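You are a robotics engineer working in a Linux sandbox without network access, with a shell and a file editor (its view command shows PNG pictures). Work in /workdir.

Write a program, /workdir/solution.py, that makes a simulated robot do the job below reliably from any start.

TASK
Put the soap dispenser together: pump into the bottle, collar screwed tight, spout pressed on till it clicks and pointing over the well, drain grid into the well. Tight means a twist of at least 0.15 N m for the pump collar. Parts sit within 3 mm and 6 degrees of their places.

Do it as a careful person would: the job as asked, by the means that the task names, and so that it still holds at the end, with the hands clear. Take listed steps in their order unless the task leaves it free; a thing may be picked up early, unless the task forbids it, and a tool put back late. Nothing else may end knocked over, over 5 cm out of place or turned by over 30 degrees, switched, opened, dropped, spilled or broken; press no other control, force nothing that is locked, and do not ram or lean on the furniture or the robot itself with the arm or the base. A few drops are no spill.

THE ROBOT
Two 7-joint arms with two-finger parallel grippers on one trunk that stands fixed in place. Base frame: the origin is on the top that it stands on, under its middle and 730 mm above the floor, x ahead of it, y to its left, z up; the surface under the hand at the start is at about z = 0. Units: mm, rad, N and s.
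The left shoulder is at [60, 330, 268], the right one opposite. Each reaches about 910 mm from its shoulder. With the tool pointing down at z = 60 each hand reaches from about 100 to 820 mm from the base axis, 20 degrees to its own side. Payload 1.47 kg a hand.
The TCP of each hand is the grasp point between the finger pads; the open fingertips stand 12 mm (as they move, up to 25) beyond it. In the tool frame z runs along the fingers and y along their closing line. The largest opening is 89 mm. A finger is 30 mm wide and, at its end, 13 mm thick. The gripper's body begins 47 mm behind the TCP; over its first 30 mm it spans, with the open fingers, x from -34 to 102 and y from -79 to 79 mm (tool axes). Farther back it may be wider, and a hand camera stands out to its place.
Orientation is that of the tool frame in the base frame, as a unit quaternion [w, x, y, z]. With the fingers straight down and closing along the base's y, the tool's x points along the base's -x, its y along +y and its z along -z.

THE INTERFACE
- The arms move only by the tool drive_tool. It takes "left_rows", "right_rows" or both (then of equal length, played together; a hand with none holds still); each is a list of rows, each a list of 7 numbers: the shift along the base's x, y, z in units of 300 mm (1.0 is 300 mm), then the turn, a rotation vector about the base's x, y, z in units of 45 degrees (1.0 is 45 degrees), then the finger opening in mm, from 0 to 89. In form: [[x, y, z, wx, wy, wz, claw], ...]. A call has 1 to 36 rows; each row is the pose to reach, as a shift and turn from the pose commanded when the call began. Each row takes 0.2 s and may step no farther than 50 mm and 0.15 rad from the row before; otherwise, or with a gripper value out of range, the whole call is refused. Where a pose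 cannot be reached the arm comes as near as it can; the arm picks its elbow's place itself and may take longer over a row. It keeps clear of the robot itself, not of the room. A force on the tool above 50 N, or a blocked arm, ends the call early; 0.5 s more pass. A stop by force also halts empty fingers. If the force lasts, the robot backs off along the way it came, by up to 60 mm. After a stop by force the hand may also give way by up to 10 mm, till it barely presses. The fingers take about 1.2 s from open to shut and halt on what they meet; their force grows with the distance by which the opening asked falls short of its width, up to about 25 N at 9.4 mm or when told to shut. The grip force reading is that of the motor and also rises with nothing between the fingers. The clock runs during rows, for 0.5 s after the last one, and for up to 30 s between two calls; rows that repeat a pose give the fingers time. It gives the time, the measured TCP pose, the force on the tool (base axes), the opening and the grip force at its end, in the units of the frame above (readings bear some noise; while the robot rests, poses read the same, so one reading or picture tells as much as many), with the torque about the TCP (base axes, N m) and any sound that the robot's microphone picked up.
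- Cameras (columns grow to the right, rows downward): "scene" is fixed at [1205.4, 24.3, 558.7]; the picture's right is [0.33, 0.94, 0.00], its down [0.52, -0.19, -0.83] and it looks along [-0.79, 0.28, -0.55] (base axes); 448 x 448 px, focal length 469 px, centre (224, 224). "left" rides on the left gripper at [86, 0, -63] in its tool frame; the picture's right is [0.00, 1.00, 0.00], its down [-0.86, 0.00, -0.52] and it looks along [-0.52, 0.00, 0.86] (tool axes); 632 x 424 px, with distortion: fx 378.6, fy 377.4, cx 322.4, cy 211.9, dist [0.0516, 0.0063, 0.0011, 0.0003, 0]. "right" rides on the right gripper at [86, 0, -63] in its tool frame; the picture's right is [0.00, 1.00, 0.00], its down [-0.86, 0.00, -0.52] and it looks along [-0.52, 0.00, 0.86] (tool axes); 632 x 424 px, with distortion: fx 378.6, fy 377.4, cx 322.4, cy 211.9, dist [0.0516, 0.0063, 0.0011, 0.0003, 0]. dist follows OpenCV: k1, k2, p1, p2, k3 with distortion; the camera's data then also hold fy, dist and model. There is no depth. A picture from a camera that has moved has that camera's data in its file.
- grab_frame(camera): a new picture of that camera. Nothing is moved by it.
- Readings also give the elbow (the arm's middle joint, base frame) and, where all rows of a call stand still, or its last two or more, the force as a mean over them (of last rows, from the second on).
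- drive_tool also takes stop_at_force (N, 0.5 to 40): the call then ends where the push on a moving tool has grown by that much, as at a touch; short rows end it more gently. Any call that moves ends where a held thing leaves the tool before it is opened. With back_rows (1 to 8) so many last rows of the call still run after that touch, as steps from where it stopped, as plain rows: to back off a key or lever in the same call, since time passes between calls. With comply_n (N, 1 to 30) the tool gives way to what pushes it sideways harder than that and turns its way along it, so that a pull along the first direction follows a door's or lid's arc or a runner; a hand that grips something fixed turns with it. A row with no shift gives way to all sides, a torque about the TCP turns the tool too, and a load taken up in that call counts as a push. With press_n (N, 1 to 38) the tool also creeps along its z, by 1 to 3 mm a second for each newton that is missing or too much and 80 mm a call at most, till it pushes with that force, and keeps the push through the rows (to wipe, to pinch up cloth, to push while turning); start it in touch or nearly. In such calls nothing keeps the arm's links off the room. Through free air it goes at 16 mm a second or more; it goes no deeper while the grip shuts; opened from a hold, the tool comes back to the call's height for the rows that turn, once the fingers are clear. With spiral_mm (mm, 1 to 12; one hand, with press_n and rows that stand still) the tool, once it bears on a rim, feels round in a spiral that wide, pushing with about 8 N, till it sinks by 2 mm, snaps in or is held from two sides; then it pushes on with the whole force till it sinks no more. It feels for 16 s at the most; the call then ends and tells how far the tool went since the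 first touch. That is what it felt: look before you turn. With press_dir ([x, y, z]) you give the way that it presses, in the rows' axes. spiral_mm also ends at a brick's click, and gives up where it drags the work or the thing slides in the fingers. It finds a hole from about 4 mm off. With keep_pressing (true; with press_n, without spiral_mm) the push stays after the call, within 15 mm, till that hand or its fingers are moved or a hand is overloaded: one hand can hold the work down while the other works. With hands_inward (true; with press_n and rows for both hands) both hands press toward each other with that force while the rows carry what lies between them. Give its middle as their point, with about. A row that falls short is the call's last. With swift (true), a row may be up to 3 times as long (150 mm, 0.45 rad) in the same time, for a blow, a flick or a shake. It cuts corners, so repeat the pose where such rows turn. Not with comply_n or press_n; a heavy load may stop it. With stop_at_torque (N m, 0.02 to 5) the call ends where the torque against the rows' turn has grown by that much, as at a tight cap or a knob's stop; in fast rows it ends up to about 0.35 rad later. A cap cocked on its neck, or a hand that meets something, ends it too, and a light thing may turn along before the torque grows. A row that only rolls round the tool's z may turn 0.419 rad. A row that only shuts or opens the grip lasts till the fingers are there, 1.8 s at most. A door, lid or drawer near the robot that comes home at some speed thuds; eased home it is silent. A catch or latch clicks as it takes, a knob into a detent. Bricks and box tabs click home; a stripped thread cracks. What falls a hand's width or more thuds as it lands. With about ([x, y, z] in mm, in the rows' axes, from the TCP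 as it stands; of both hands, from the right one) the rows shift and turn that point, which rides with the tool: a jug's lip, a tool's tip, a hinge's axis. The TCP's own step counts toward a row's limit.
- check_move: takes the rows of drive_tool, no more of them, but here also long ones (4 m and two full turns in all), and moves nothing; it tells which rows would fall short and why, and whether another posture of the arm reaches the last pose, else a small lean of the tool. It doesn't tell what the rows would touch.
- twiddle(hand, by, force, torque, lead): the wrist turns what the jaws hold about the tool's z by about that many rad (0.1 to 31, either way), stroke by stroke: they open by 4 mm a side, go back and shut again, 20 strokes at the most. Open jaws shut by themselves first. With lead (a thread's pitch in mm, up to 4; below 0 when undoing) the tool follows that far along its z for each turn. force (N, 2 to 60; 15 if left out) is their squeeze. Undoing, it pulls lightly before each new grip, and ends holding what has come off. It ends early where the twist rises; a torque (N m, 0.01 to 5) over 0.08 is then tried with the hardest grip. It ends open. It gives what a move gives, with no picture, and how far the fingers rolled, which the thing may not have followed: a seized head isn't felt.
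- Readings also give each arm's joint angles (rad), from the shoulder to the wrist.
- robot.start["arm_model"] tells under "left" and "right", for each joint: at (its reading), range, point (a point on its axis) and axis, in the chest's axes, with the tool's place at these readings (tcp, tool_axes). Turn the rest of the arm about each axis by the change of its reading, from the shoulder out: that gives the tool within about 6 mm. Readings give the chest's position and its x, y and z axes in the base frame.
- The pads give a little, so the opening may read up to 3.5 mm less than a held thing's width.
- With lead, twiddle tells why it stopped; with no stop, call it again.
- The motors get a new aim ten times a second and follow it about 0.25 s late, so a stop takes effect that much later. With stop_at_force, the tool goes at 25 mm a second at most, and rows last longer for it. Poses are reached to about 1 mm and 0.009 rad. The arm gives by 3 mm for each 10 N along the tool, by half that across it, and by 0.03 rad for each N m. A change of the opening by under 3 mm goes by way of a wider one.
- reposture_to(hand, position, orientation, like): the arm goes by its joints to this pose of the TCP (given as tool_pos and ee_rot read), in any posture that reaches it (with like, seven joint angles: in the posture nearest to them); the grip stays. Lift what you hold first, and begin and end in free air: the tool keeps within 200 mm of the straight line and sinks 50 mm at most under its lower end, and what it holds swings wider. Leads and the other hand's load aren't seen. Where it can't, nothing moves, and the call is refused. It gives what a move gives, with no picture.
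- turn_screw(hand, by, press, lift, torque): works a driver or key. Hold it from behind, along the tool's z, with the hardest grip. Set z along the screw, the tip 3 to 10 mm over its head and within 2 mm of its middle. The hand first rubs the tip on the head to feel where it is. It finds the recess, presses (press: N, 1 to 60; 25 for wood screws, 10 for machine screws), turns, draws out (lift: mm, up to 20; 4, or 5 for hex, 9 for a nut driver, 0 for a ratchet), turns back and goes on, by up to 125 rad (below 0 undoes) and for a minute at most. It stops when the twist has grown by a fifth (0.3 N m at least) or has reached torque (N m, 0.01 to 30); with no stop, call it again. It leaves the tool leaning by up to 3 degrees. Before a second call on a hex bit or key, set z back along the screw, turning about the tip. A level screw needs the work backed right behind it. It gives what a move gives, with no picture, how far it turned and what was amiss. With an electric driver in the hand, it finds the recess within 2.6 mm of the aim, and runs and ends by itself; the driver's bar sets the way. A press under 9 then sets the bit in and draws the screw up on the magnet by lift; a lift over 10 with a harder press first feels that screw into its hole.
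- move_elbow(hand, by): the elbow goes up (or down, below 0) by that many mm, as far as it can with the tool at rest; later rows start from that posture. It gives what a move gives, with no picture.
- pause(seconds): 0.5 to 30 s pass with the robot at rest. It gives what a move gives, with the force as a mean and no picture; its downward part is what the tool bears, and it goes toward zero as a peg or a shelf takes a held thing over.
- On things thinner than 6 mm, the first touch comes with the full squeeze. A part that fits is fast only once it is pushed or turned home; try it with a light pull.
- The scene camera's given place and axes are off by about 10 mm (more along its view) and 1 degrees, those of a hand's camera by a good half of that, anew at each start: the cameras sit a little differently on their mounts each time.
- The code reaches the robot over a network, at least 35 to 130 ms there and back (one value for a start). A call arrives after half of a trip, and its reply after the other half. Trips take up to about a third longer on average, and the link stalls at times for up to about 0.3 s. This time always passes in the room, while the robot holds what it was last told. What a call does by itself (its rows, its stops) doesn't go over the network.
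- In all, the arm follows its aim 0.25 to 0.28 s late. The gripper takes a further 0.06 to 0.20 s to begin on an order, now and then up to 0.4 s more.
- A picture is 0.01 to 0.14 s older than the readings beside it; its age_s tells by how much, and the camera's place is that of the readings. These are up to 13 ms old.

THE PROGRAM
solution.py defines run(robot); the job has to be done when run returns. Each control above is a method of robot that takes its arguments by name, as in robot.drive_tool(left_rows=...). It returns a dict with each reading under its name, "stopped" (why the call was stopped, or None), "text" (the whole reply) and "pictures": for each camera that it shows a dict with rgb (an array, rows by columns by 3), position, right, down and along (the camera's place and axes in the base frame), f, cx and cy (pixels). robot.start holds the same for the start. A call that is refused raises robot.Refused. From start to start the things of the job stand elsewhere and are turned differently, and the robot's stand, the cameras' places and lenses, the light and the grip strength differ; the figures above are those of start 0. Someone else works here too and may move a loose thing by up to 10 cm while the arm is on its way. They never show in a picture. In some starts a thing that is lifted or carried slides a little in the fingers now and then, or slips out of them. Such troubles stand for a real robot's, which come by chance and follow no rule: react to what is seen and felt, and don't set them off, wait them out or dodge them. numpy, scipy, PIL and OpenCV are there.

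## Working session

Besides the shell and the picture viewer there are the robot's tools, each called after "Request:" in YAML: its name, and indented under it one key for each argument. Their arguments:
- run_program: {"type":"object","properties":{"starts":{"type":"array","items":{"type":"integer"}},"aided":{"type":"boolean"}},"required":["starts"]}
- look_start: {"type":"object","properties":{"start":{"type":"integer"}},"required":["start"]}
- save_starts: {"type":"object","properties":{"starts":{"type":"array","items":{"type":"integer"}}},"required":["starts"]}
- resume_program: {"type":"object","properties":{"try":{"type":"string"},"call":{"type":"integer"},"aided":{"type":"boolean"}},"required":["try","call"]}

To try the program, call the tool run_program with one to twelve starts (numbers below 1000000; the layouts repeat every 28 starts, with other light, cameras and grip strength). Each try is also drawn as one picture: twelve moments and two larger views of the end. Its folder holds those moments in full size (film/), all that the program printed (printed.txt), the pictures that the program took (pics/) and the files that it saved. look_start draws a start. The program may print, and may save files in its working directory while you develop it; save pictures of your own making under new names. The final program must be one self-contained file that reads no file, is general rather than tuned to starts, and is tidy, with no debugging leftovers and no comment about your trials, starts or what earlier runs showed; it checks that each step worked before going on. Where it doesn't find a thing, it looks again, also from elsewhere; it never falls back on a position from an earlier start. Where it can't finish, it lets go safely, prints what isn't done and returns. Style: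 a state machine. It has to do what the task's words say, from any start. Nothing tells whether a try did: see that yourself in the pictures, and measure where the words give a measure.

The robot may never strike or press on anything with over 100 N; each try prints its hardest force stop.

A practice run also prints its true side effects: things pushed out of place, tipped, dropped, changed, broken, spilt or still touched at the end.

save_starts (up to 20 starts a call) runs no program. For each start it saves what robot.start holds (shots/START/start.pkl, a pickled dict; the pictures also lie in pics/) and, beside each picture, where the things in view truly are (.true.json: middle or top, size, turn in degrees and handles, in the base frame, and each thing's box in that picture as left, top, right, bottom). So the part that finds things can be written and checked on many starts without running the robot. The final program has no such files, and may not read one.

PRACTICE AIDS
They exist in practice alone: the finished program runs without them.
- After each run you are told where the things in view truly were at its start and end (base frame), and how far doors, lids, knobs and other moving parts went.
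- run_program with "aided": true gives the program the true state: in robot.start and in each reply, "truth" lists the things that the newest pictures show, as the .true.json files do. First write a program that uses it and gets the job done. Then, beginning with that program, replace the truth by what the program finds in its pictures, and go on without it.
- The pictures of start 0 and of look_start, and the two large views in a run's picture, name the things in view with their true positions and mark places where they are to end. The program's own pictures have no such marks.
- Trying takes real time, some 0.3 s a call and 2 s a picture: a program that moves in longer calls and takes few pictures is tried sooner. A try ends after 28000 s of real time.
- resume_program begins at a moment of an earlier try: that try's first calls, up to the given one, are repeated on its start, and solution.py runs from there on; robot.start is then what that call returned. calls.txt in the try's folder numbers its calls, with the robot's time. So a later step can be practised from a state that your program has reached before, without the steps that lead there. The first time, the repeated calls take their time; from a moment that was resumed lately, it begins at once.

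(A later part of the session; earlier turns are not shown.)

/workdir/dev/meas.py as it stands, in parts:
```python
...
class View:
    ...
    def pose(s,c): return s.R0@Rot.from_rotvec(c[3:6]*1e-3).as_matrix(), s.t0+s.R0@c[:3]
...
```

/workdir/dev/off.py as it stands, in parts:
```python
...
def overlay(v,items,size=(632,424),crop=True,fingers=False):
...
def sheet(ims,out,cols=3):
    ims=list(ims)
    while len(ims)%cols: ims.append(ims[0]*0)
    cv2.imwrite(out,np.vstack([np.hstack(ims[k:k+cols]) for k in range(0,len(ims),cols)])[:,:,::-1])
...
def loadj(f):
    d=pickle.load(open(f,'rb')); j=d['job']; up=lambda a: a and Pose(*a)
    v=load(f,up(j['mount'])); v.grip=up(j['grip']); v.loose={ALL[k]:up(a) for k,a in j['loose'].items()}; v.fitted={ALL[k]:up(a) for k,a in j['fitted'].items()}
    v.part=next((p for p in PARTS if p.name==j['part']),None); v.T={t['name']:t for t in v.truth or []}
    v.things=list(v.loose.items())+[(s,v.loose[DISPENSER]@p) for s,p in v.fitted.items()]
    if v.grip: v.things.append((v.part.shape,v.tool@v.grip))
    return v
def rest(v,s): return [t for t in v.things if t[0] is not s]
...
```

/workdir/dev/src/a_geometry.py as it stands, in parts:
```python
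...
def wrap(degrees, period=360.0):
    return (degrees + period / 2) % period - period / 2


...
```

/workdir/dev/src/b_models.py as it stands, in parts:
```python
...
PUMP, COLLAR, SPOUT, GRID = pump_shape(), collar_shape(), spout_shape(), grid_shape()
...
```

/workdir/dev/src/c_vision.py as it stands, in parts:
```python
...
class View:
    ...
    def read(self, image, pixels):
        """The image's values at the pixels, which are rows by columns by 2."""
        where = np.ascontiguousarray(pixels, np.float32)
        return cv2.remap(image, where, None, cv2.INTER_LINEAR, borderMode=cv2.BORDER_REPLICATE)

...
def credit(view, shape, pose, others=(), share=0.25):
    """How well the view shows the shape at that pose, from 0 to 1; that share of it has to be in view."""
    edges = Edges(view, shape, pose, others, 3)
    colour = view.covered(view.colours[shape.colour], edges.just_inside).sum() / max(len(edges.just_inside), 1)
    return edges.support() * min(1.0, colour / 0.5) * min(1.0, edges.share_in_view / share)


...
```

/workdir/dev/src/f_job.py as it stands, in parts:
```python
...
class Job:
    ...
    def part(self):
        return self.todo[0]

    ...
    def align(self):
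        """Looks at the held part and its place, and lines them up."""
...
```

```bash
cd /workdir; cat dev/debug.py dev/build.sh dev/sub.py dev/st.sh dev/lg.sh dev/off.py; ls runs/021*; cat dev/x2.py
```

```text
# ==== practice only: logging ====
import pickle as _pk, time as _tm, traceback as _tb
np.set_printoptions(precision=2, suppress=True, linewidth=220)
_L = open('log.txt', 'w', buffering=1); _S = dict(n=0, truth={}, state='', job=None)
_TN = {'soap dispenser': DISPENSER, 'pump holder': HOLDER, 'pump collar': COLLAR, 'pump spout': SPOUT, 'drain grid': GRID, 'soap pump': PUMP}
_NM = {v: k for k, v in _TN.items()}
def _log(*a): print(*a, file=_L)
def _ps(p): return '%s yaw %.1f tilt %.1f' % (p.p, p.yaw, p.tilt) if p else None
def _tr(shape):
    t = _S['truth'].get(_NM[shape])
    if not t: return ''
    c = np.array(t['centre'][:2], float)
    if shape is SPOUT and t['tilt'] < 20: c -= 22.5 * turn('z', t['yaw'])[:2, 0]
    return ' TRUE %s z%s yaw %s tilt %s' % (c, t['foot_top_z'], t['yaw'], t['tilt'])
class _Robot:
    def __init__(s, r): s._r = r; s.start = r.start; s.Refused = r.Refused; s.k = 0
    def __getattr__(s, name):
        f = getattr(s._r, name)
        def call(**kw):
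            s.k += 1; rep = f(**kw)
            if name == 'grab_frame':
                _S['truth'] = {**(_S['truth'] if _S['state'] in ('survey', 'search', 'inspect') else {}), **{t['name']: t for t in rep.get('truth') or []}}; _S['n'] += 1; j = _S['job']
                d = dict(rep['pictures'][kw['camera']]); d['rep'] = {k: v for k, v in j.arm.reply.items() if k not in ('pictures', 'arm_model')}; d['truth'] = rep.get('truth')
                pk = lambda p: p and (p.p, p.R)
                d['job'] = dict(mount=pk(j.arm.mount), grip=pk(j.grip), loose={_NM[k]: pk(v) for k, v in j.loose.items()}, fitted={_NM[k]: pk(v) for k, v in j.fitted.items()}, part=j.todo and j.part.name, state=_S['state'])
                _S['n'] == 1 and _log(list(rep)); nm = 'v%02d_%s_%s' % (_S['n'], j.part.name if j.todo else 'end', _S['state']); _pk.dump(d, open(nm + '.pkl', 'wb')); _log('  #%d look' % s.k, nm)
            elif 'left_tool_pos' in rep:
                t = tool_pose(rep, 'left'); ex = [l for l in rep['text'].split('\n') if l and not l.startswith(('left_', 'right_', 'chest', 'time', 'stopped', 'left joints allow', 'right joints allow'))]
                _log('  #%d %s%s t%.0f' % (s.k, name[:5], len(kw.get('left_rows', [])) or '', rep['time']), t.p, 'h%.1f l%.1f' % (heading_of(t.R), np.degrees(np.arcsin(t.R[2, 0]))), 'F', rep.get('left_mean force', rep['left_contact_force']), 'Tz', rep['left_ft_torque'][2], 'gap', rep['left_finger_gap'], rep['left_gripper_force'], 'J', np.round(rep['left_joint angles'], 1), (rep['stopped'] or '')[:70], ex or '')
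            return rep
        return call
def _wrap(name, after):
    f = getattr(Job, name)
    def g(self, *a, **k):
        r = f(self, *a, **k); after(self, r, *a); return r
    setattr(Job, name, g)
_bf = best_fit
def best_fit(views, shape, *a, **k):
    r = _bf(views, shape, *a, **k)
    if _S['state'] in ('survey', 'calibrate'): _S.setdefault('det', []).append('%s %.2f' % (shape.name[:4], r[0]))
    elif _S['state'] != 'search' or len(views) > 1 or r[0] > 0.6: _log('    fit', shape.name, 'credit %.2f' % r[0], _ps(r[1]), _tr(shape))
    return r
_wrap('sits_right', lambda j, r, v, part: _log('    fitted', part.name, r, j.fitted[part.shape].p - part.seat.p, _ps(j.fitted[part.shape])))
_wrap('note', lambda j, r, t: _log('!! SETBACK', t))
_wrap('measure_grip', lambda j, r, v: _log('    grip', j.grip.p, 'axis', j.grip.R[:, 2] * 57.3))
_ap = Arm.approach
def _approach(self, goal, **k):
    _ap(self, goal, **k); _log('    approach miss', self.tool.step_to(goal))
Arm.approach = _approach
_wrap('calibrate', lambda j, r: _log('    mount', _S.pop('det'), Pose().step_to(j.arm.mount), _ps(j.dispenser), _tr(DISPENSER)))
_wrap('survey', lambda j, r: [_log('    scores', _S.pop('det'), len(j.spots))] + [_log('    found', s.name, _ps(p), _tr(s)) for s, p in j.loose.items()])
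def _state(name):
    f = getattr(Job, name)
    def g(self):
        _S['state'] = name; _log('==', name, self.part.name if self.todo else '', 'real %.0f' % (_tm.time() - _S['t0']))
        return f(self)
    setattr(Job, name, g)
import inspect as _in
for _n, _f in list(vars(Job).items()):
    if callable(_f) and _n in 'align search lay_down make_room put_back retake tap prepare calibrate survey pick carry insert press release inspect screw tighten advance recover finish set_down review point regrasp unscrew give_up'.split(): _state(_n)
def run(robot):
    _S['t0'] = _tm.time(); _S['job'] = j = Job(_Robot(robot))
    try: j.run()
    except Exception: _log(_tb.format_exc()); print(_tb.format_exc()[-600:])
    _log('end real %.0f' % (_tm.time() - _S['t0']))
#!/bin/bash
cd /workdir
cat dev/src/[a-y]_*.py > solution.py
[ "$1" = debug ] && cat dev/debug.py >> solution.py
[ -n "$2" ] && cat $2 >> solution.py
python -m py_compile solution.py && wc -l solution.py
A,B,C,D,E_,F=['/workdir/dev/src/'+n for n in ('a_geometry.py','b_models.py','c_vision.py','d_arm.py','e_plan.py','f_job.py')]
def sub(f,a,b):
    s=open(f).read(); assert s.count(a)==1,(f,a,s.count(a)); open(f,'w').write(s.replace(a,b))
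def cut(f,a,z,b):
    s=open(f).read(); i=s.index(a); j=s.index(z,i); open(f,'w').write(s[:i]+b+s[j:])
#!/bin/bash
# state sequence of a run
grep -E "^(==|!!|end)" /workdir/runs/$1_start$2/log.txt | sed 's/ real [0-9]*//; s/^== //; s/!! SETBACK \(.*\)/[\1]/' | awk '{ if ($0 ~ /^\[/) printf "%s ", $0; else { if ($2!=p) printf "\n %s: ", $2; p=$2; printf "%s ", $1 } }'; echo
#!/bin/bash
# lg.sh RUN START from-pattern [to-pattern] [keepJ]
f=/workdir/runs/$1_start$2/log.txt
sed -n "/$3/,/${4:-^end real}/p" $f | sed "s/stopped in row \([0-9]*\) (left hand): the force on the tool c.*/FSTOP\1/; s/ real [0-9]*//; s/, /,/g; s/  */ /g" | { [ -z "$5" ] && sed "s/J \[[^]]*\]//" || cat; } | cut -c1-${W:-175}
import sys,glob,pickle,time,json,os
os.environ.setdefault('OMP_NUM_THREADS','1')
src=''.join(open(f).read() for f in sorted(glob.glob('/workdir/dev/src/[a-y]_*.py')))
exec(compile(src,'sol','exec'))
np.set_printoptions(precision=2,suppress=True,linewidth=200)
def qmat(q): return Rotation.from_quat([q[1],q[2],q[3],q[0]]).as_matrix()
M4=Pose().nudged(np.r_[-3.6,-3.2,3.0,np.degrees([-7.9e-3,-7.3e-3,-3.5e-3])])
def load(f,mount=M4):
    p=pickle.load(open(f,'rb'))
    if 'pictures' in p: rep=p; p=p['pictures']['left']
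    else: rep=p['rep']
    v=View(p,Pose(rep['left_tool_pos'],qmat(rep['left_ee_rot'])),rep['left_finger_gap'],mount); v.raw=p['rgb']; v.truth=p.get('truth'); v.name=f; return v
def V(r,*ns): return [load(f'runs/{r}_start4/{n}.pkl') for n in ns]
def P(x,y,yaw,z=0): return Pose((x,y,z),turn('z',yaw))
def overlay(v,items,size=(632,424),crop=True,fingers=False):
    es=[Edges(v,s,p,o,3) for s,p,o in items]
    q=np.vstack([e.pixels for e in es]) if es else np.zeros((0,2))
    if crop and len(q): lo=q.min(0)-12; hi=q.max(0)+12; Z=min(size[0]/(hi-lo)[0],size[1]/(hi-lo)[1])
    else: lo=np.zeros(2); Z=size[0]/632
    A=np.array([[Z,0,-lo[0]*Z],[0,Z,-lo[1]*Z]])
    im=cv2.warpAffine(v.raw,A,size,flags=cv2.INTER_CUBIC)
    for e in es:
        hit=((np.abs(e.offsets)<e.tolerance)&(e.strengths>FAINTEST)).any(1)
        for p,h in zip(e.pixels,hit): cv2.circle(im,tuple(np.round((p-lo)*Z).astype(int).tolist()),1,(0,255,0) if h else (255,0,0),-1)
    if fingers:
        m=cv2.warpAffine(v.fingers*255,A,size)>127
        cs,_=cv2.findContours(m.astype(np.uint8),cv2.RETR_LIST,cv2.CHAIN_APPROX_NONE); cv2.drawContours(im,cs,-1,(255,255,0),1)
    cv2.putText(im,'/'.join(v.name.split('/')[-2:])+' '+' '.join('%.2f'%e.support() for e in es),(3,12),0,.42,(255,255,0),1)
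    return im
def sheet(ims,out,cols=3):
    ims=list(ims)
    while len(ims)%cols: ims.append(ims[0]*0)
    cv2.imwrite(out,np.vstack([np.hstack(ims[k:k+cols]) for k in range(0,len(ims),cols)])[:,:,::-1])
def cal13(s):
    a=pickle.load(open('dev/cal13.pkl','rb'))[s]; return Pose(a[0],a[1]),Pose(a[2],a[3])
NAMES={'soap dispenser':DISPENSER,'pump holder':HOLDER,'pump collar':COLLAR,'pump spout':SPOUT,'drain grid':GRID}
def tpose(t):
    q=P(*t['centre'][:2],t['yaw'],t['foot_top_z'][0])
    return q@Pose((-22.5,0,0)) if t['name']=='pump spout' else q
def layout(s):
    T={}
    for c in ('scene','left','right'):
        for t in json.load(open(f'shots/{s}/pics/000_{c}.true.json'))['things']: T[t['name']]=t
    return T
def lean_of(R): return np.degrees(np.arcsin(R[2,0]))

ALL=dict(NAMES); ALL['soap pump']=PUMP; NM={v:k for k,v in ALL.items()}
def loadj(f):
    d=pickle.load(open(f,'rb')); j=d['job']; up=lambda a: a and Pose(*a)
    v=load(f,up(j['mount'])); v.grip=up(j['grip']); v.loose={ALL[k]:up(a) for k,a in j['loose'].items()}; v.fitted={ALL[k]:up(a) for k,a in j['fitted'].items()}
    v.part=next((p for p in PARTS if p.name==j['part']),None); v.T={t['name']:t for t in v.truth or []}
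    v.things=list(v.loose.items())+[(s,v.loose[DISPENSER]@p) for s,p in v.fitted.items()]
    if v.grip: v.things.append((v.part.shape,v.tool@v.grip))
    return v
def rest(v,s): return [t for t in v.things if t[0] is not s]
def g1(pat): return sorted(glob.glob(pat))[0]
runs/021_start0:
calls.txt
film
film.png
log.txt
pics
printed.txt
solution.py
v01_pump_calibrate.pkl
v02_pump_calibrate.pkl
v03_pump_calibrate.pkl
v04_pump_calibrate.pkl
v05_pump_calibrate.pkl
v06_pump_calibrate.pkl
v07_pump_survey.pkl
v08_pump_survey.pkl
v09_pump_pick.pkl
v10_pump_pick.pkl
v11_pump_align.pkl
v12_pump_align.pkl
v13_pump_inspect.pkl
v14_pump_inspect.pkl
v15_collar_survey.pkl
v16_collar_survey.pkl
v17_collar_pick.pkl
v18_collar_pick.pkl
v19_collar_align.pkl
v20_collar_align.pkl
v21_collar_inspect.pkl
v22_collar_inspect.pkl
v23_collar_screw.pkl
v24_collar_inspect.pkl
v25_collar_inspect.pkl
v26_spout_survey.pkl
v27_spout_survey.pkl
v28_spout_pick.pkl
v29_spout_pick.pkl
v30_spout_survey.pkl
v31_spout_survey.pkl
v32_spout_pick.pkl
v33_spout_pick.pkl
v34_spout_align.pkl
v35_spout_align.pkl
v36_spout_inspect.pkl
v37_spout_inspect.pkl
v38_grid_survey.pkl
v39_grid_survey.pkl
v40_grid_pick.pkl
v41_grid_pick.pkl
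v42_grid_align.pkl
v43_grid_align.pkl
v44_grid_inspect.pkl
v45_grid_inspect.pkl

runs/021_start1:
calls.txt
film
film.png
log.txt
pics
printed.txt
solution.py
v01_pump_calibrate.pkl
v02_pump_calibrate.pkl
v03_pump_calibrate.pkl
v04_pump_calibrate.pkl
v05_pump_calibrate.pkl
v06_pump_calibrate.pkl
v07_pump_survey.pkl
v08_pump_survey.pkl
v09_pump_pick.pkl
v10_pump_pick.pkl
v11_pump_align.pkl
v12_pump_align.pkl
v13_pump_inspect.pkl
v14_pump_inspect.pkl
v15_collar_survey.pkl
v16_collar_survey.pkl
v17_collar_pick.pkl
v18_collar_pick.pkl
v19_collar_align.pkl
v20_collar_align.pkl
v21_collar_inspect.pkl
v22_collar_inspect.pkl
v23_collar_screw.pkl
v24_collar_inspect.pkl
v25_collar_inspect.pkl
v26_spout_survey.pkl
v27_spout_survey.pkl
v28_spout_pick.pkl
v29_spout_pick.pkl
v30_spout_align.pkl
v31_spout_align.pkl
v32_spout_inspect.pkl
v33_spout_inspect.pkl
v34_grid_survey.pkl
v35_grid_survey.pkl
v36_grid_pick.pkl
v37_grid_pick.pkl
v38_grid_align.pkl
v39_grid_align.pkl
v40_grid_inspect.pkl
v41_grid_inspect.pkl

runs/021_start10:
calls.txt
film
film.png
log.txt
pics
printed.txt
solution.py
v01_pump_calibrate.pkl
v02_pump_calibrate.pkl
v03_pump_calibrate.pkl
v04_pump_calibrate.pkl
v05_pump_calibrate.pkl
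v06_pump_calibrate.pkl
v07_pump_survey.pkl
v08_pump_survey.pkl
v09_pump_pick.pkl
v10_pump_pick.pkl
v11_pump_align.pkl
v12_pump_align.pkl
v13_pump_inspect.pkl
v14_pump_inspect.pkl
v15_collar_survey.pkl
v16_collar_survey.pkl
v17_collar_pick.pkl
v18_collar_pick.pkl
v19_collar_align.pkl
v20_collar_align.pkl
v21_collar_inspect.pkl
v22_collar_inspect.pkl
v23_collar_screw.pkl
v24_collar_inspect.pkl
v25_collar_inspect.pkl
v26_spout_survey.pkl
v27_spout_survey.pkl
v28_spout_pick.pkl
v29_spout_pick.pkl
v30_spout_align.pkl
v31_spout_align.pkl
v32_spout_inspect.pkl
v33_spout_inspect.pkl
v34_grid_survey.pkl
v35_grid_survey.pkl
v36_grid_pick.pkl
v37_grid_pick.pkl
v38_grid_align.pkl
v39_grid_align.pkl
v40_grid_inspect.pkl
v41_grid_inspect.pkl

runs/021_start11:
calls.txt
film
film.png
log.txt
pics
printed.txt
solution.py
v01_pump_calibrate.pkl
v02_pump_calibrate.pkl
v03_pump_calibrate.pkl
v04_pump_calibrate.pkl
v05_pump_calibrate.pkl
v06_pump_calibrate.pkl
v07_pump_survey.pkl
v08_pump_survey.pkl
v09_pump_pick.pkl
v100_spout_search.pkl
v101_spout_search.pkl
v102_spout_search.pkl
v103_spout_search.pkl
v104_spout_search.pkl
v105_spout_search.pkl
v106_spout_search.pkl
v107_spout_search.pkl
v108_spout_search.pkl
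v109_spout_search.pkl
v10_pump_pick.pkl
v110_spout_search.pkl
v111_spout_search.pkl
v112_spout_pick.pkl
v113_spout_pick.pkl
v114_spout_survey.pkl
v115_spout_survey.pkl
v116_spout_search.pkl
v117_spout_search.pkl
v118_spout_search.pkl
v119_spout_pick.pkl
v11_pump_align.pkl
v120_spout_pick.pkl
v121_spout_align.pkl
v122_spout_align.pkl
v123_spout_align.pkl
v124_spout_align.pkl
v125_spout_inspect.pkl
v126_spout_inspect.pkl
v127_grid_survey.pkl
v128_grid_survey.pkl
v129_grid_pick.pkl
v12_pump_align.pkl
v130_grid_pick.pkl
v131_grid_align.pkl
v132_grid_align.pkl
v133_grid_align.pkl
v134_grid_align.pkl
v135_grid_inspect.pkl
v136_grid_inspect.pkl
v13_pump_inspect.pkl
v14_pump_inspect.pkl
v15_collar_survey.pkl
v16_collar_survey.pkl
v17_collar_pick.pkl
v18_collar_pick.pkl
v19_collar_align.pkl
v20_collar_align.pkl
v21_collar_inspect.pkl
v22_collar_inspect.pkl
v23_collar_screw.pkl
v24_collar_inspect.pkl
v25_collar_inspect.pkl
v26_spout_survey.pkl
v27_spout_survey.pkl
v28_spout_pick.pkl
v29_spout_pick.pkl
v30_spout_survey.pkl
v31_spout_survey.pkl
v32_spout_pick.pkl
v33_spout_pick.pkl
v34_spout_survey.pkl
v35_spout_survey.pkl
v36_spout_search.pkl
v37_spout_search.pkl
v38_spout_search.pkl
v39_spout_search.pkl
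v40_spout_search.pkl
v41_spout_search.pkl
v42_spout_search.pkl
v43_spout_search.pkl
v44_spout_search.pkl
v45_spout_search.pkl
v46_spout_survey.pkl
v47_spout_survey.pkl
v48_spout_search.pkl
v49_spout_search.pkl
v50_spout_search.pkl
v51_spout_search.pkl
v52_spout_search.pkl
v53_spout_search.pkl
v54_spout_search.pkl
v55_spout_search.pkl
v56_spout_survey.pkl
v57_spout_survey.pkl
v58_spout_search.pkl
v59_spout_search.pkl
v60_spout_search.pkl
v61_spout_search.pkl
v62_spout_search.pkl
v63_spout_search.pkl
v64_spout_search.pkl
v65_spout_search.pkl
v66_spout_search.pkl
v67_spout_search.pkl
v68_spout_pick.pkl
v69_spout_pick.pkl
v70_spout_survey.pkl
v71_spout_survey.pkl
v72_spout_search.pkl
v73_spout_search.pkl
v74_spout_search.pkl
v75_spout_pick.pkl
v76_spout_pick.pkl
v77_spout_survey.pkl
v78_spout_survey.pkl
v79_spout_search.pkl
v80_spout_search.pkl
v81_spout_search.pkl
v82_spout_pick.pkl
v83_spout_pick.pkl
v84_spout_survey.pkl
v85_spout_survey.pkl
v86_spout_search.pkl
v87_spout_search.pkl
v88_spout_search.pkl
v89_spout_search.pkl
v90_spout_search.pkl
v91_spout_search.pkl
v92_spout_search.pkl
v93_spout_pick.pkl
v94_spout_pick.pkl
v95_spout_survey.pkl
v96_spout_survey.pkl
v97_spout_search.pkl
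v98_spout_search.pkl
v99_spout_search.pkl

runs/021_start3:
calls.txt
film
film.png
log.txt
pics
printed.txt
solution.py
v01_pump_calibrate.pkl
v02_pump_calibrate.pkl
v03_pump_calibrate.pkl
v04_pump_calibrate.pkl
v05_pump_calibrate.pkl
v06_pump_calibrate.pkl
v07_pump_survey.pkl
v08_pump_survey.pkl
v09_pump_pick.pkl
v10_pump_pick.pkl
v11_pump_align.pkl
v12_pump_align.pkl
v13_pump_inspect.pkl
v14_pump_inspect.pkl
v15_collar_survey.pkl
v16_collar_survey.pkl
v17_collar_pick.pkl
v18_collar_pick.pkl
v19_collar_survey.pkl
v20_collar_survey.pkl
v21_collar_pick.pkl
v22_collar_pick.pkl
v23_collar_align.pkl
v24_collar_align.pkl
v25_collar_inspect.pkl
v26_collar_inspect.pkl
v27_collar_screw.pkl
v28_collar_inspect.pkl
v29_collar_inspect.pkl
v30_spout_survey.pkl
v31_spout_survey.pkl
v32_spout_pick.pkl
v33_spout_pick.pkl
v34_spout_align.pkl
v35_spout_align.pkl
v36_spout_inspect.pkl
v37_spout_inspect.pkl
v38_grid_survey.pkl
v39_grid_survey.pkl
v40_grid_pick.pkl
v41_grid_pick.pkl
v42_grid_align.pkl
v43_grid_align.pkl
v44_grid_inspect.pkl
v45_grid_inspect.pkl
v46_grid_pick.pkl
v47_grid_pick.pkl
v48_grid_align.pkl
v49_grid_align.pkl
v50_grid_inspect.pkl
v51_grid_inspect.pkl
v52_spout_survey.pkl
v53_spout_survey.pkl
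v54_spout_search.pkl
v55_spout_search.pkl
v56_spout_search.pkl
v57_spout_search.pkl
v58_spout_search.pkl
v59_spout_search.pkl
v60_spout_search.pkl
v61_spout_search.pkl
v62_spout_search.pkl
v63_spout_search.pkl
v64_spout_search.pkl
v65_spout_search.pkl
v66_spout_search.pkl
v67_spout_search.pkl
v68_spout_search.pkl
v69_spout_survey.pkl
v70_spout_survey.pkl
v71_spout_search.pkl
v72_spout_search.pkl
v73_spout_search.pkl
v74_spout_pick.pkl
v75_spout_pick.pkl
v76_spout_align.pkl
v77_spout_align.pkl
v78_spout_inspect.pkl
v79_spout_inspect.pkl
v80_grid_survey.pkl
v81_grid_survey.pkl
v82_grid_inspect.pkl
v83_grid_inspect.pkl

runs/021_start6:
calls.txt
film
film.png
log.txt
pics
printed.txt
solution.py
v01_pump_calibrate.pkl
v02_pump_calibrate.pkl
v03_pump_calibrate.pkl
v04_pump_calibrate.pkl
v05_pump_calibrate.pkl
v06_pump_calibrate.pkl
v07_pump_survey.pkl
v08_pump_survey.pkl
v09_pump_pick.pkl
v100_spout_survey.pkl
v101_spout_search.pkl
v102_spout_search.pkl
v103_spout_search.pkl
v104_spout_search.pkl
v105_spout_search.pkl
v106_spout_search.pkl
v107_spout_search.pkl
v108_spout_search.pkl
v109_spout_search.pkl
v10_pump_pick.pkl
v110_spout_search.pkl
v111_spout_search.pkl
v112_spout_search.pkl
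v113_spout_search.pkl
v114_spout_search.pkl
v115_spout_search.pkl
v116_spout_search.pkl
v117_spout_search.pkl
v118_spout_search.pkl
v119_spout_search.pkl
v11_pump_align.pkl
v120_spout_search.pkl
v121_spout_search.pkl
v122_spout_search.pkl
v123_spout_search.pkl
v124_spout_search.pkl
v125_spout_search.pkl
v126_spout_search.pkl
v127_spout_search.pkl
v12_pump_align.pkl
v13_pump_inspect.pkl
v14_pump_inspect.pkl
v15_collar_survey.pkl
v16_collar_survey.pkl
v17_collar_pick.pkl
v18_collar_pick.pkl
v19_collar_align.pkl
v20_collar_align.pkl
v21_collar_inspect.pkl
v22_collar_inspect.pkl
v23_collar_screw.pkl
v24_collar_inspect.pkl
v25_collar_inspect.pkl
v26_spout_survey.pkl
v27_spout_survey.pkl
v28_spout_pick.pkl
v29_spout_pick.pkl
v30_spout_align.pkl
v31_spout_align.pkl
v32_spout_align.pkl
v33_spout_inspect.pkl
v34_spout_inspect.pkl
v35_spout_survey.pkl
v36_spout_survey.pkl
v37_spout_search.pkl
v38_spout_search.pkl
v39_spout_search.pkl
v40_spout_search.pkl
v41_spout_search.pkl
v42_spout_search.pkl
v43_spout_search.pkl
v44_spout_search.pkl
v45_spout_search.pkl
v46_spout_search.pkl
v47_spout_search.pkl
v48_spout_search.pkl
v49_spout_search.pkl
v50_spout_search.pkl
v51_spout_search.pkl
v52_spout_search.pkl
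v53_spout_search.pkl
v54_spout_search.pkl
v55_spout_search.pkl
v56_spout_search.pkl
v57_spout_search.pkl
v58_spout_search.pkl
v59_spout_search.pkl
v60_spout_search.pkl
v61_spout_search.pkl
v62_spout_search.pkl
v63_spout_search.pkl
v64_spout_survey.pkl
v65_spout_survey.pkl
v66_spout_search.pkl
v67_spout_search.pkl
v68_spout_search.pkl
v69_spout_search.pkl
v70_spout_search.pkl
v71_spout_search.pkl
v72_spout_search.pkl
v73_spout_search.pkl
v74_spout_search.pkl
v75_spout_search.pkl
v76_spout_search.pkl
v77_spout_search.pkl
v78_spout_search.pkl
v79_spout_search.pkl
v80_spout_search.pkl
v81_spout_search.pkl
v82_spout_search.pkl
v83_spout_search.pkl
v84_spout_search.pkl
v85_spout_search.pkl
v86_spout_search.pkl
v87_spout_search.pkl
v88_spout_search.pkl
v89_spout_search.pkl
v90_spout_search.pkl
v91_spout_search.pkl
v92_spout_search.pkl
v93_spout_search.pkl
v94_spout_search.pkl
v95_spout_search.pkl
v96_spout_search.pkl
v97_spout_search.pkl
v98_spout_search.pkl
v99_spout_survey.pkl

runs/021_start8:
calls.txt
film
film.png
log.txt
pics
printed.txt
solution.py
v01_pump_calibrate.pkl
v02_pump_calibrate.pkl
v03_pump_calibrate.pkl
v04_pump_calibrate.pkl
v05_pump_calibrate.pkl
v06_pump_calibrate.pkl
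v07_pump_survey.pkl
v08_pump_survey.pkl
v09_pump_pick.pkl
v10_pump_pick.pkl
v11_pump_align.pkl
v12_pump_align.pkl
v13_pump_inspect.pkl
v14_pump_inspect.pkl
v15_collar_survey.pkl
v16_collar_survey.pkl
v17_collar_pick.pkl
v18_collar_pick.pkl
v19_collar_survey.pkl
v20_collar_survey.pkl
v21_collar_pick.pkl
v22_collar_pick.pkl
v23_collar_align.pkl
v24_collar_align.pkl
v25_collar_inspect.pkl
v26_collar_inspect.pkl
v27_collar_screw.pkl
v28_collar_inspect.pkl
v29_collar_inspect.pkl
v30_spout_survey.pkl
v31_spout_survey.pkl
v32_spout_pick.pkl
v33_spout_pick.pkl
v34_spout_survey.pkl
v35_spout_survey.pkl
v36_spout_search.pkl
v37_spout_search.pkl
v38_spout_search.pkl
v39_spout_pick.pkl
v40_spout_pick.pkl
v41_spout_align.pkl
v42_spout_align.pkl
v43_spout_align.pkl
v44_spout_align.pkl
v45_spout_inspect.pkl
v46_spout_inspect.pkl
v47_grid_survey.pkl
v48_grid_survey.pkl
v49_grid_pick.pkl
v50_grid_pick.pkl
v51_grid_align.pkl
v52_grid_align.pkl
v53_grid_inspect.pkl
v54_grid_inspect.pkl

runs/021_start9:
calls.txt
film
film.png
log.txt
pics
printed.txt
solution.py
v01_pump_calibrate.pkl
v02_pump_calibrate.pkl
v03_pump_calibrate.pkl
v04_pump_calibrate.pkl
v05_pump_calibrate.pkl
v06_pump_calibrate.pkl
v07_pump_calibrate.pkl
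v08_pump_survey.pkl
v09_pump_survey.pkl
v10_pump_pick.pkl
v11_pump_pick.pkl
v12_pump_align.pkl
v13_pump_align.pkl
v14_pump_align.pkl
v15_pump_inspect.pkl
v16_pump_inspect.pkl
v17_collar_survey.pkl
v18_collar_survey.pkl
v19_collar_pick.pkl
v20_collar_pick.pkl
v21_collar_align.pkl
v22_collar_align.pkl
v23_collar_inspect.pkl
v24_collar_inspect.pkl
v25_collar_screw.pkl
v26_collar_inspect.pkl
v27_collar_inspect.pkl
v28_spout_survey.pkl
v29_spout_survey.pkl
v30_spout_pick.pkl
v31_spout_pick.pkl
v32_spout_align.pkl
v33_spout_align.pkl
v34_spout_inspect.pkl
v35_spout_inspect.pkl
v36_spout_pick.pkl
v37_spout_pick.pkl
v38_spout_align.pkl
v39_spout_align.pkl
v40_spout_inspect.pkl
v41_spout_inspect.pkl
v42_grid_survey.pkl
v43_grid_survey.pkl
v44_grid_pick.pkl
v45_grid_pick.pkl
v46_grid_align.pkl
v47_grid_align.pkl
v48_grid_inspect.pkl
v49_grid_inspect.pkl
def run(robot):
    _S['t0'] = _tm.time(); _S['job'] = j = Job(_Robot(robot)); arm = j.arm; r = arm.robot
    def tr(tag):
        r.grab_frame(camera='left'); T = _S['truth']
        print(tag, 'T', arm.reply['left_ft_torque'], 'h%.1f z%.1f' % (heading_of(arm.tool.R), arm.tool.p[2]), arm.gap, arm.force, [T[k]['yaw'] for k in ('pump spout', 'pump collar', 'soap pump', 'soap dispenser') if k in T], T['pump spout']['foot_top_z'], arm.sounds, (arm.reply['stopped'] or '')[:50])
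        return T
    T = tr('start'); base = arm.aim
    arm.set_fingers(0)
    for k in range(3):
        arm.go(arm.aim.shifted(1.5 * UP), hold=2); tr('pull')
    arm.go(base); arm.set_fingers(38)
    c = np.r_[T['soap pump']['centre'][:2], 156]
    g = Pose(c + (0, 30, 16), aimed(90)); arm.go(g); arm.set_fingers(0); tr('nozzle')
    for a in (4, 8, 12, 16):
        arm.go(Pose(c, turn('z', a)) @ g.shifted(-c), hold=0); tr('roll %d' % a)
    arm.set_fingers(38); tr('open')
```

```bash
cd /workdir; W=230 dev/lg.sh 021 6 "== pick spout" "== survey spout" | head -60; ls runs | tr '\n' ' '
```

```text
== pick spout
 #90 drive23 t312 [746.8 171.1 200.5] h96.7 l-8.5 F [-0.24,0.13,0.03] Tz 0.01 gap 37.9 0.0  
 #91 drive22 t317 [746.2 171.7 100.4] h96.7 l-8.0 F [0.22,-0.05,0.04] Tz 0.01 gap 37.9 0.0  
 #92 look v28_spout_pick
 fit spout credit 0.95 [746.37 164.68 0. ] yaw 96.7 tilt 0.0 TRUE [745.74 165.67] z[0.0,24.0] yaw 97.0 tilt 0
 #93 drive12 t321 [746.4 171.6 55.7] h96.7 l-8.0 F [-0.08,0.07,0.07] Tz -0.01 gap 37.9 0.0  
 #94 look v29_spout_pick
 fit spout credit 0.93 [746.41 163.73 0. ] yaw 96.8 tilt 0.0 TRUE [745.74 165.67] z[0.0,24.0] yaw 97.0 tilt 0
 #95 drive8 t324 [746.5 165.7 28.6] h96.7 l-8.0 F [0.0,-0.12,0.05] Tz -0.01 gap 37.9 0.0  
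 approach miss [-0.37 0.35 0.74 0.03 0.1 0.07]
 #96 drive3 t325 [746.5 165.7 28.5] h96.7 l-8.0 F [-0.16,-0.14,-0.06] Tz 0.0 gap 26.3 27.9  
== carry spout
 #97 drive10 t328 [745.8 167.3 89.4] h96.7 l-8.0 F [-0.2,-0.24,-0.13] Tz 0.01 gap 26.3 28.2  
 #98 drive11 t331 [621.6 228.8 212.4] h88.4 l-7.9 F [-0.4,0.37,-0.12] Tz 0.01 gap 26.3 27.8  
 #99 drive4 t332 [623.1 228.9 206.3] h88.5 l-7.9 F [0.15,0.15,-0.64] Tz -0.01 gap 26.3 27.9  
== align spout
 #100 look v30_spout_align
 fit spout credit 0.73 [622.33 216.37 157.48] yaw 86.6 tilt 9.0 TRUE [624. 249.] z[135.0,194.0] yaw 86.0 tilt 33
 grip [-5.75 -0.45 50.08] axis [ 1.11 0.29 -57.29]
 fit dispenser credit 0.98 [626.18 283.49 0. ] yaw 88.6 tilt 0.0 TRUE [626. 284.] z[0.0,105.0] yaw 89.0 tilt 0
 #101 drive8 t337 [624.9 231.2 226.8] h90.3 l1.4 F [-0.1,-0.21,-0.43] Tz -0.02 gap 26.3 27.5  
 #102 look v31_spout_align
 fit spout credit 0.80 [624.94 226.58 176.72] yaw 88.5 tilt 0.6 TRUE [625. 257.] z[163.0,214.0] yaw 88.0 tilt 24
 grip [-5.82 -0.21 49.95] axis [ 2.02 0.31 -57.26]
 fit dispenser credit 0.91 [626.15 283.54 0. ] yaw 88.8 tilt 0.0 TRUE [626. 284.] z[0.0,105.0] yaw 89.0 tilt 0
 #103 drive7 t340 [624.3 230.9 209.3] h90.5 l2.2 F [0.04,0.3,-0.46] Tz 0.01 gap 26.3 27.9  
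 #104 look v32_spout_align
 fit spout credit 0.78 [624.41 227.24 159.37] yaw 88.7 tilt 0.1 TRUE [625. 258.] z[147.0,197.0] yaw 88.0 tilt 23
 grip [-5.56 -0.14 49.75] axis [ 2.28 0.37 -57.25]
 fit dispenser credit 0.96 [626.03 283.53 0. ] yaw 88.8 tilt 0.0 TRUE [626. 284.] z[0.0,105.0] yaw 89.0 tilt 0
== insert spout
 #105 drive5 t344 [625.1 229.7 202.3] h90.5 l2.2 F [-0.06,0.33,-0.12] Tz 0.0 gap 26.3 27.1  
 approach miss [-0.54 -0.57 -0.37 0.09 -0.11 0.04]
 #106 drive19 t348 [625.2 229.1 185.9] h90.5 l2.2 F [-0.7,1.9,0.9] Tz 0.0 gap 26.3 27.8  FSTOP17
== press spout
 #107 drive2 t349 [625.3 229.1 185.8] h90.5 l2.2 F [0.0,1.1,1.9] Tz -0.01 gap 26.3 27.5  
 #108 drive2 t350 [625.4 229.1 185.7] h90.5 l2.2 F [-1.0,0.0,3.6] Tz 0.02 gap 26.3 27.7  
 #109 drive2 t351 [625.6 229.1 185.6] h90.5 l2.2 F [-1.9,0.2,5.2] Tz -0.04 gap 26.3 27.5  
 #110 drive2 t352 [626.2 230.7 183.9] h90.5 l2.2 F [-2.3,1.7,6.0] Tz 0.0 gap 26.3 27.9  
 #111 drive2 t353 [625.7 230.4 183.6] h90.5 l2.2 F [-1.1,0.8,5.2] Tz 0.01 gap 26.3 27.2  
 #112 drive2 t354 [625.3 230.2 183. ] h90.6 l2.2 F [-1.7,2.3,5.9] Tz -0.01 gap 26.3 27.7  
 #113 drive2 t355 [625.3 230.5 181.9] h90.6 l2.2 F [-1.2,1.7,5.7] Tz -0.01 gap 26.3 27.8  
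 #114 drive2 t356 [625.3 230.4 181.5] h90.6 l2.2 F [-1.4,1.0,6.1] Tz 0.01 gap 26.3 28.6  
 #115 drive2 t357 [625.3 230.6 180.2] h90.6 l2.2 F [-1.1,1.6,6.8] Tz -0.01 gap 26.3 28.5  
 #116 drive2 t358 [625.2 230.6 178.9] h90.6 l2.2 F [-2.6,2.2,7.4] Tz 0.0 gap 26.3 27.2  
 #117 drive2 t360 [625.3 230.9 178.5] h90.6 l2.3 F [-1.8,2.0,8.7] Tz -0.01 gap 26.3 28.3  
 #118 drive2 t360 [625.5 231.5 177.9] h90.6 l2.3 F [-2.9,2.6,9.4] Tz -0.02 gap 26.3 27.9  
== release spout
 #119 drive3 t363 [625.4 231.7 178.1] h90.6 l2.3 F [-0.06,0.08,0.31] Tz -0.03 gap 37.8 0.0  
== inspect spout
 #120 drive6 t364 [623.5 229. 208. ] h90.6 l2.3 F [0.05,-0.45,0.26] Tz 0.0 gap 37.8 0.1  
 #121 drive5 t367 [626.3 284.1 212.7] h88.7 l8.1 F [0.16,0.3,0.34] Tz -0.02 gap 88.5 0.0  
 #122 look v33_spout_inspect
 #123 drive20 t372 [639.7 270.2 215. ] h-1.3 l8.1 F [0.32,-0.2,0.16] Tz 0.02 gap 88.5 0.1  
 #124 look v34_spout_inspect
 fit dispenser credit 0.91 [626.09 283.93 0. ] yaw 88.6 tilt 0.0 TRUE [626. 284.] z[0.0,105.0] yaw 89.0 tilt 0
 fit spout credit 0.23 [624.8 228.02 126.78] yaw 96.6 tilt 2.7 TRUE [597. 361.] z[3.0,76.0] yaw 168.0 tilt 90
!! SETBACK the spout is not seen on the dispenser
== recover spout
 #125 drive5 t377 [638.6 270.3 254.2] h-1.3 l8.3 F [-0.05,0.1,-0.01] Tz -0.03 gap 88.5 0.0  
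003_start4 004_start4 005_start4 006_start4 007_start4 008_start4 009_start4 010_start4 011_start4 012_start4 013_start0 013_start1 013_start2 013_start22 013_start3 013_start5 013_start6 013_start7 014_start0 014_start1 015_start1 016_start0 016_start1 016_start2 016_start3 016_start5 016_start6 017_start5 018_start5 019_start5 020_start5 021_start0 021_start1 021_start10 021_start11 021_start3 021_start6 021_start8 021_start9 
```

```bash
cd /workdir; cat > dev/t13.py <<'E'
exec(open('dev/off.py').read())
ims=[]
for f in ['runs/021_start6/v29_spout_pick.pkl']+sorted(glob.glob('runs/021_start6/v3[012]*align.pkl'))+sorted(glob.glob('runs/021_start8/v4[1234]*align.pkl'))[:2]:
    v=loadj(f); print(f,v.gap,v.T.get('pump spout'))
    ims.append(overlay(v,[(SPOUT,v.tool@v.grip,[])] if v.grip else [],crop=False,fingers=True))
sheet(ims,'dev/o.png',2)
E
timeout 200 python dev/t13.py
```

```text
runs/021_start6/v29_spout_pick.pkl 37.9 {'name': 'pump spout', 'centre': [743.0, 188.0, 12.0], 'size': [71.0, 26.0, 24.0], 'yaw': 97.0, 'tilt': 0, 'foot_top_z': [0.0, 24.0]}
runs/021_start6/v30_spout_align.pkl 26.3 {'name': 'pump spout', 'centre': [624.0, 249.0, 165.0], 'size': [71.0, 26.0, 24.0], 'yaw': 86.0, 'tilt': 33, 'foot_top_z': [135.0, 194.0]}
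runs/021_start6/v31_spout_align.pkl 26.3 {'name': 'pump spout', 'centre': [625.0, 257.0, 189.0], 'size': [71.0, 26.0, 24.0], 'yaw': 88.0, 'tilt': 24, 'foot_top_z': [163.0, 214.0]}
runs/021_start6/v32_spout_align.pkl 26.3 {'name': 'pump spout', 'centre': [625.0, 258.0, 172.0], 'size': [71.0, 26.0, 24.0], 'yaw': 88.0, 'tilt': 23, 'foot_top_z': [147.0, 197.0]}
runs/021_start8/v41_spout_align.pkl 26.2 {'name': 'pump spout', 'centre': [577.0, 241.0, 188.0], 'size': [71.0, 26.0, 24.0], 'yaw': 89.0, 'tilt': 1, 'foot_top_z': [175.0, 200.0]}
runs/021_start8/v42_spout_align.pkl 26.2 {'name': 'pump spout', 'centre': [578.0, 240.0, 169.0], 'size': [71.0, 26.0, 24.0], 'yaw': 88.0, 'tilt': 4, 'foot_top_z': [154.0, 184.0]}
```

View /workdir/dev/o.png

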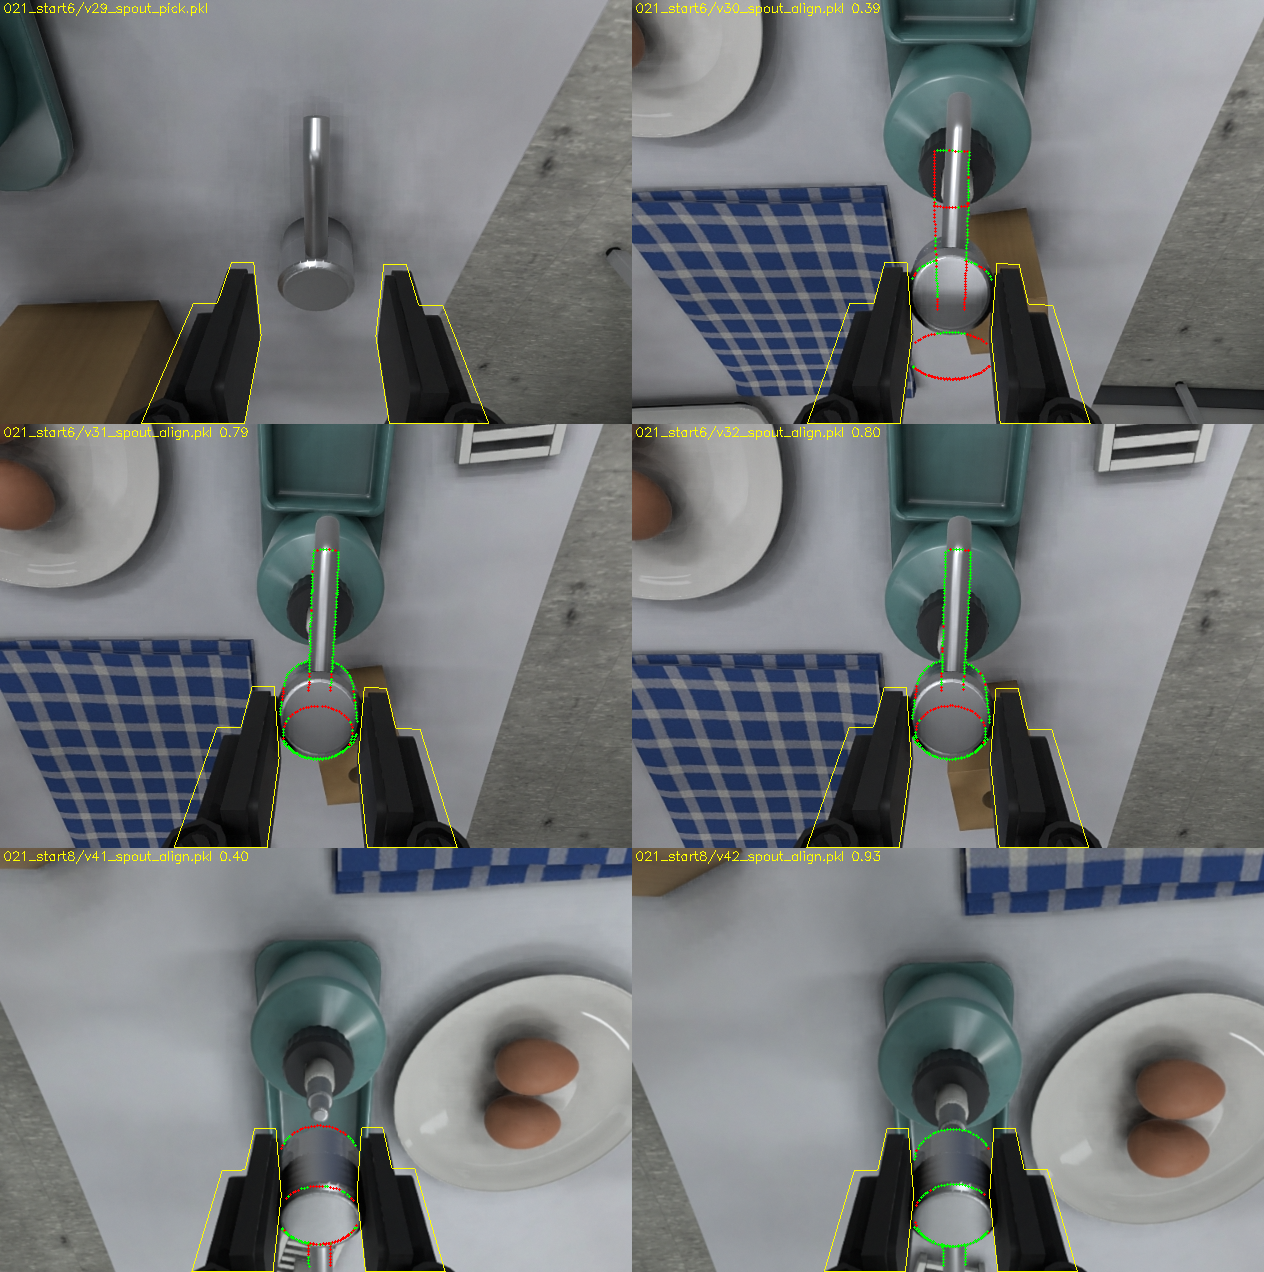

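```bash
cd /workdir; cat > dev/t14.py <<'E'
exec(open('dev/off.py').read())
MID={SPOUT:np.array([22.5,0,12]),COLLAR:np.array([0,0,8.5]),GRID:np.array([0,0,17]),PUMP:np.array([0,0,66.5])}
def err(v,pose):
    s=v.part.shape; t=v.T.get(NM[s])
    if not t: return None
    d=v.tool.R.T@(pose@MID[s]-np.array(t['centre']))
    return np.r_[d,wrap(pose.yaw-t['yaw'],s.period) if s.period else 0,pose.tilt-t['tilt'],t['tilt']]
if __name__=='__main__':
  for f in sorted(glob.glob('runs/0[12][0-9]_*/v*_align.pkl')):
    try: v=loadj(f)
    except Exception as e: continue
    if not v.grip or v.part.shape is not SPOUT: continue
    e=err(v,v.tool@v.grip)
    print(f[5:-10],'away' if v.grip.R[0,0]<0 else 'cam ',None if e is None else np.round(e,1),'%.2f'%credit(v,v.part.shape,v.tool@v.grip,rest(v,v.part.shape)))
E
timeout 300 python dev/t14.py
```

```text
016_start1/v28_spout cam  [-1.6  0.   0.4 -0.   0.3  0. ] 0.65
016_start2/v44_spout away [-0.2 -0.5 -0.2 -2.1  0.1  0. ] 0.80
016_start3/v59_spout cam  [-1.5  1.4 -0.2 -2.9  0.2  0. ] 0.62
016_start5/v28_spout cam  [-1.2 -0.5  1.1 -0.4 -2.7  3. ] 0.60
021_start0/v34_spout cam  [-1.  -0.1  0.6  0.5  0.2  0. ] 0.67
021_start0/v35_spout cam  [-0.4 -0.2 -0.4  0.3  0.3  0. ] 0.91
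021_start1/v30_spout cam  [-1.3  0.2  0.5  0.3  0.3  0. ] 0.75
021_start1/v31_spout cam  [-0.3  0.2 -2.1  0.3 -0.7  1. ] 0.92
021_start10/v30_spout cam  [-1.  -0.6  0.7  0.7  0.1  0. ] 0.86
021_start10/v31_spout cam  [-1.  -0.9 -0.  -0.4 -0.8  1. ] 0.92
021_start11/v121_spout away [-0.2 -3.6  0.2 -9.4 -1.8  2. ] 0.27
021_start11/v122_spout away [-2.1 -2.4 -0.9 -5.6 -4.9  5. ] 0.65
021_start11/v123_spout away [-1.5  0.2 -0.8 -0.5 -4.7  5. ] 0.89
021_start11/v124_spout away [-1.7  0.4 -0.4  0.5 -4.   4. ] 0.91
021_start3/v34_spout cam  [-1.   0.3  0.1  0.2  0.1  0. ] 0.72
021_start3/v35_spout cam  [-0.4  0.1 -1.  -0.5 -0.5  1. ] 0.98
021_start3/v76_spout cam  [-1.2 -0.   0.3 -0.  -0.9  1. ] 0.73
021_start3/v77_spout cam  [-1.  -0.5 -1.  -0.6 -0.9  1. ] 0.85
021_start6/v30_spout cam  [ -2.9  -0.4 -24.7   2.5 -32.8  33. ] 0.39
021_start6/v31_spout cam  [ -7.9   0.3   0.1   0.4 -23.7  24. ] 0.79
021_start6/v32_spout cam  [ -8.6  -0.2   0.4   0.7 -22.8  23. ] 0.80
021_start8/v41_spout away [ 0.6 -0.4  0.5 -0.4 -0.7  1. ] 0.40
021_start8/v42_spout away [-1.8  0.6 -1.1 -0.3 -3.8  4. ] 0.93
021_start8/v43_spout away [-3.4  0.1  3.1 -0.1 -2.9  3. ] 0.98
021_start8/v44_spout away [-2.5  0.4  2.7  0.5 -2.8  3. ] 0.97
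021_start9/v32_spout away [ 0.3 -0.5  0.5 -0.8  0.   0. ] 0.29
021_start9/v33_spout away [-1.6 -1.7  1.4 -4.3 -1.8  2. ] 0.92
021_start9/v38_spout cam  [ 0.2 -0.3 -1.2  0.1 -1.9  2. ] 0.76
021_start9/v39_spout cam  [-0.1 -0.8 -1.5  0.  -0.8  1. ] 0.95
```

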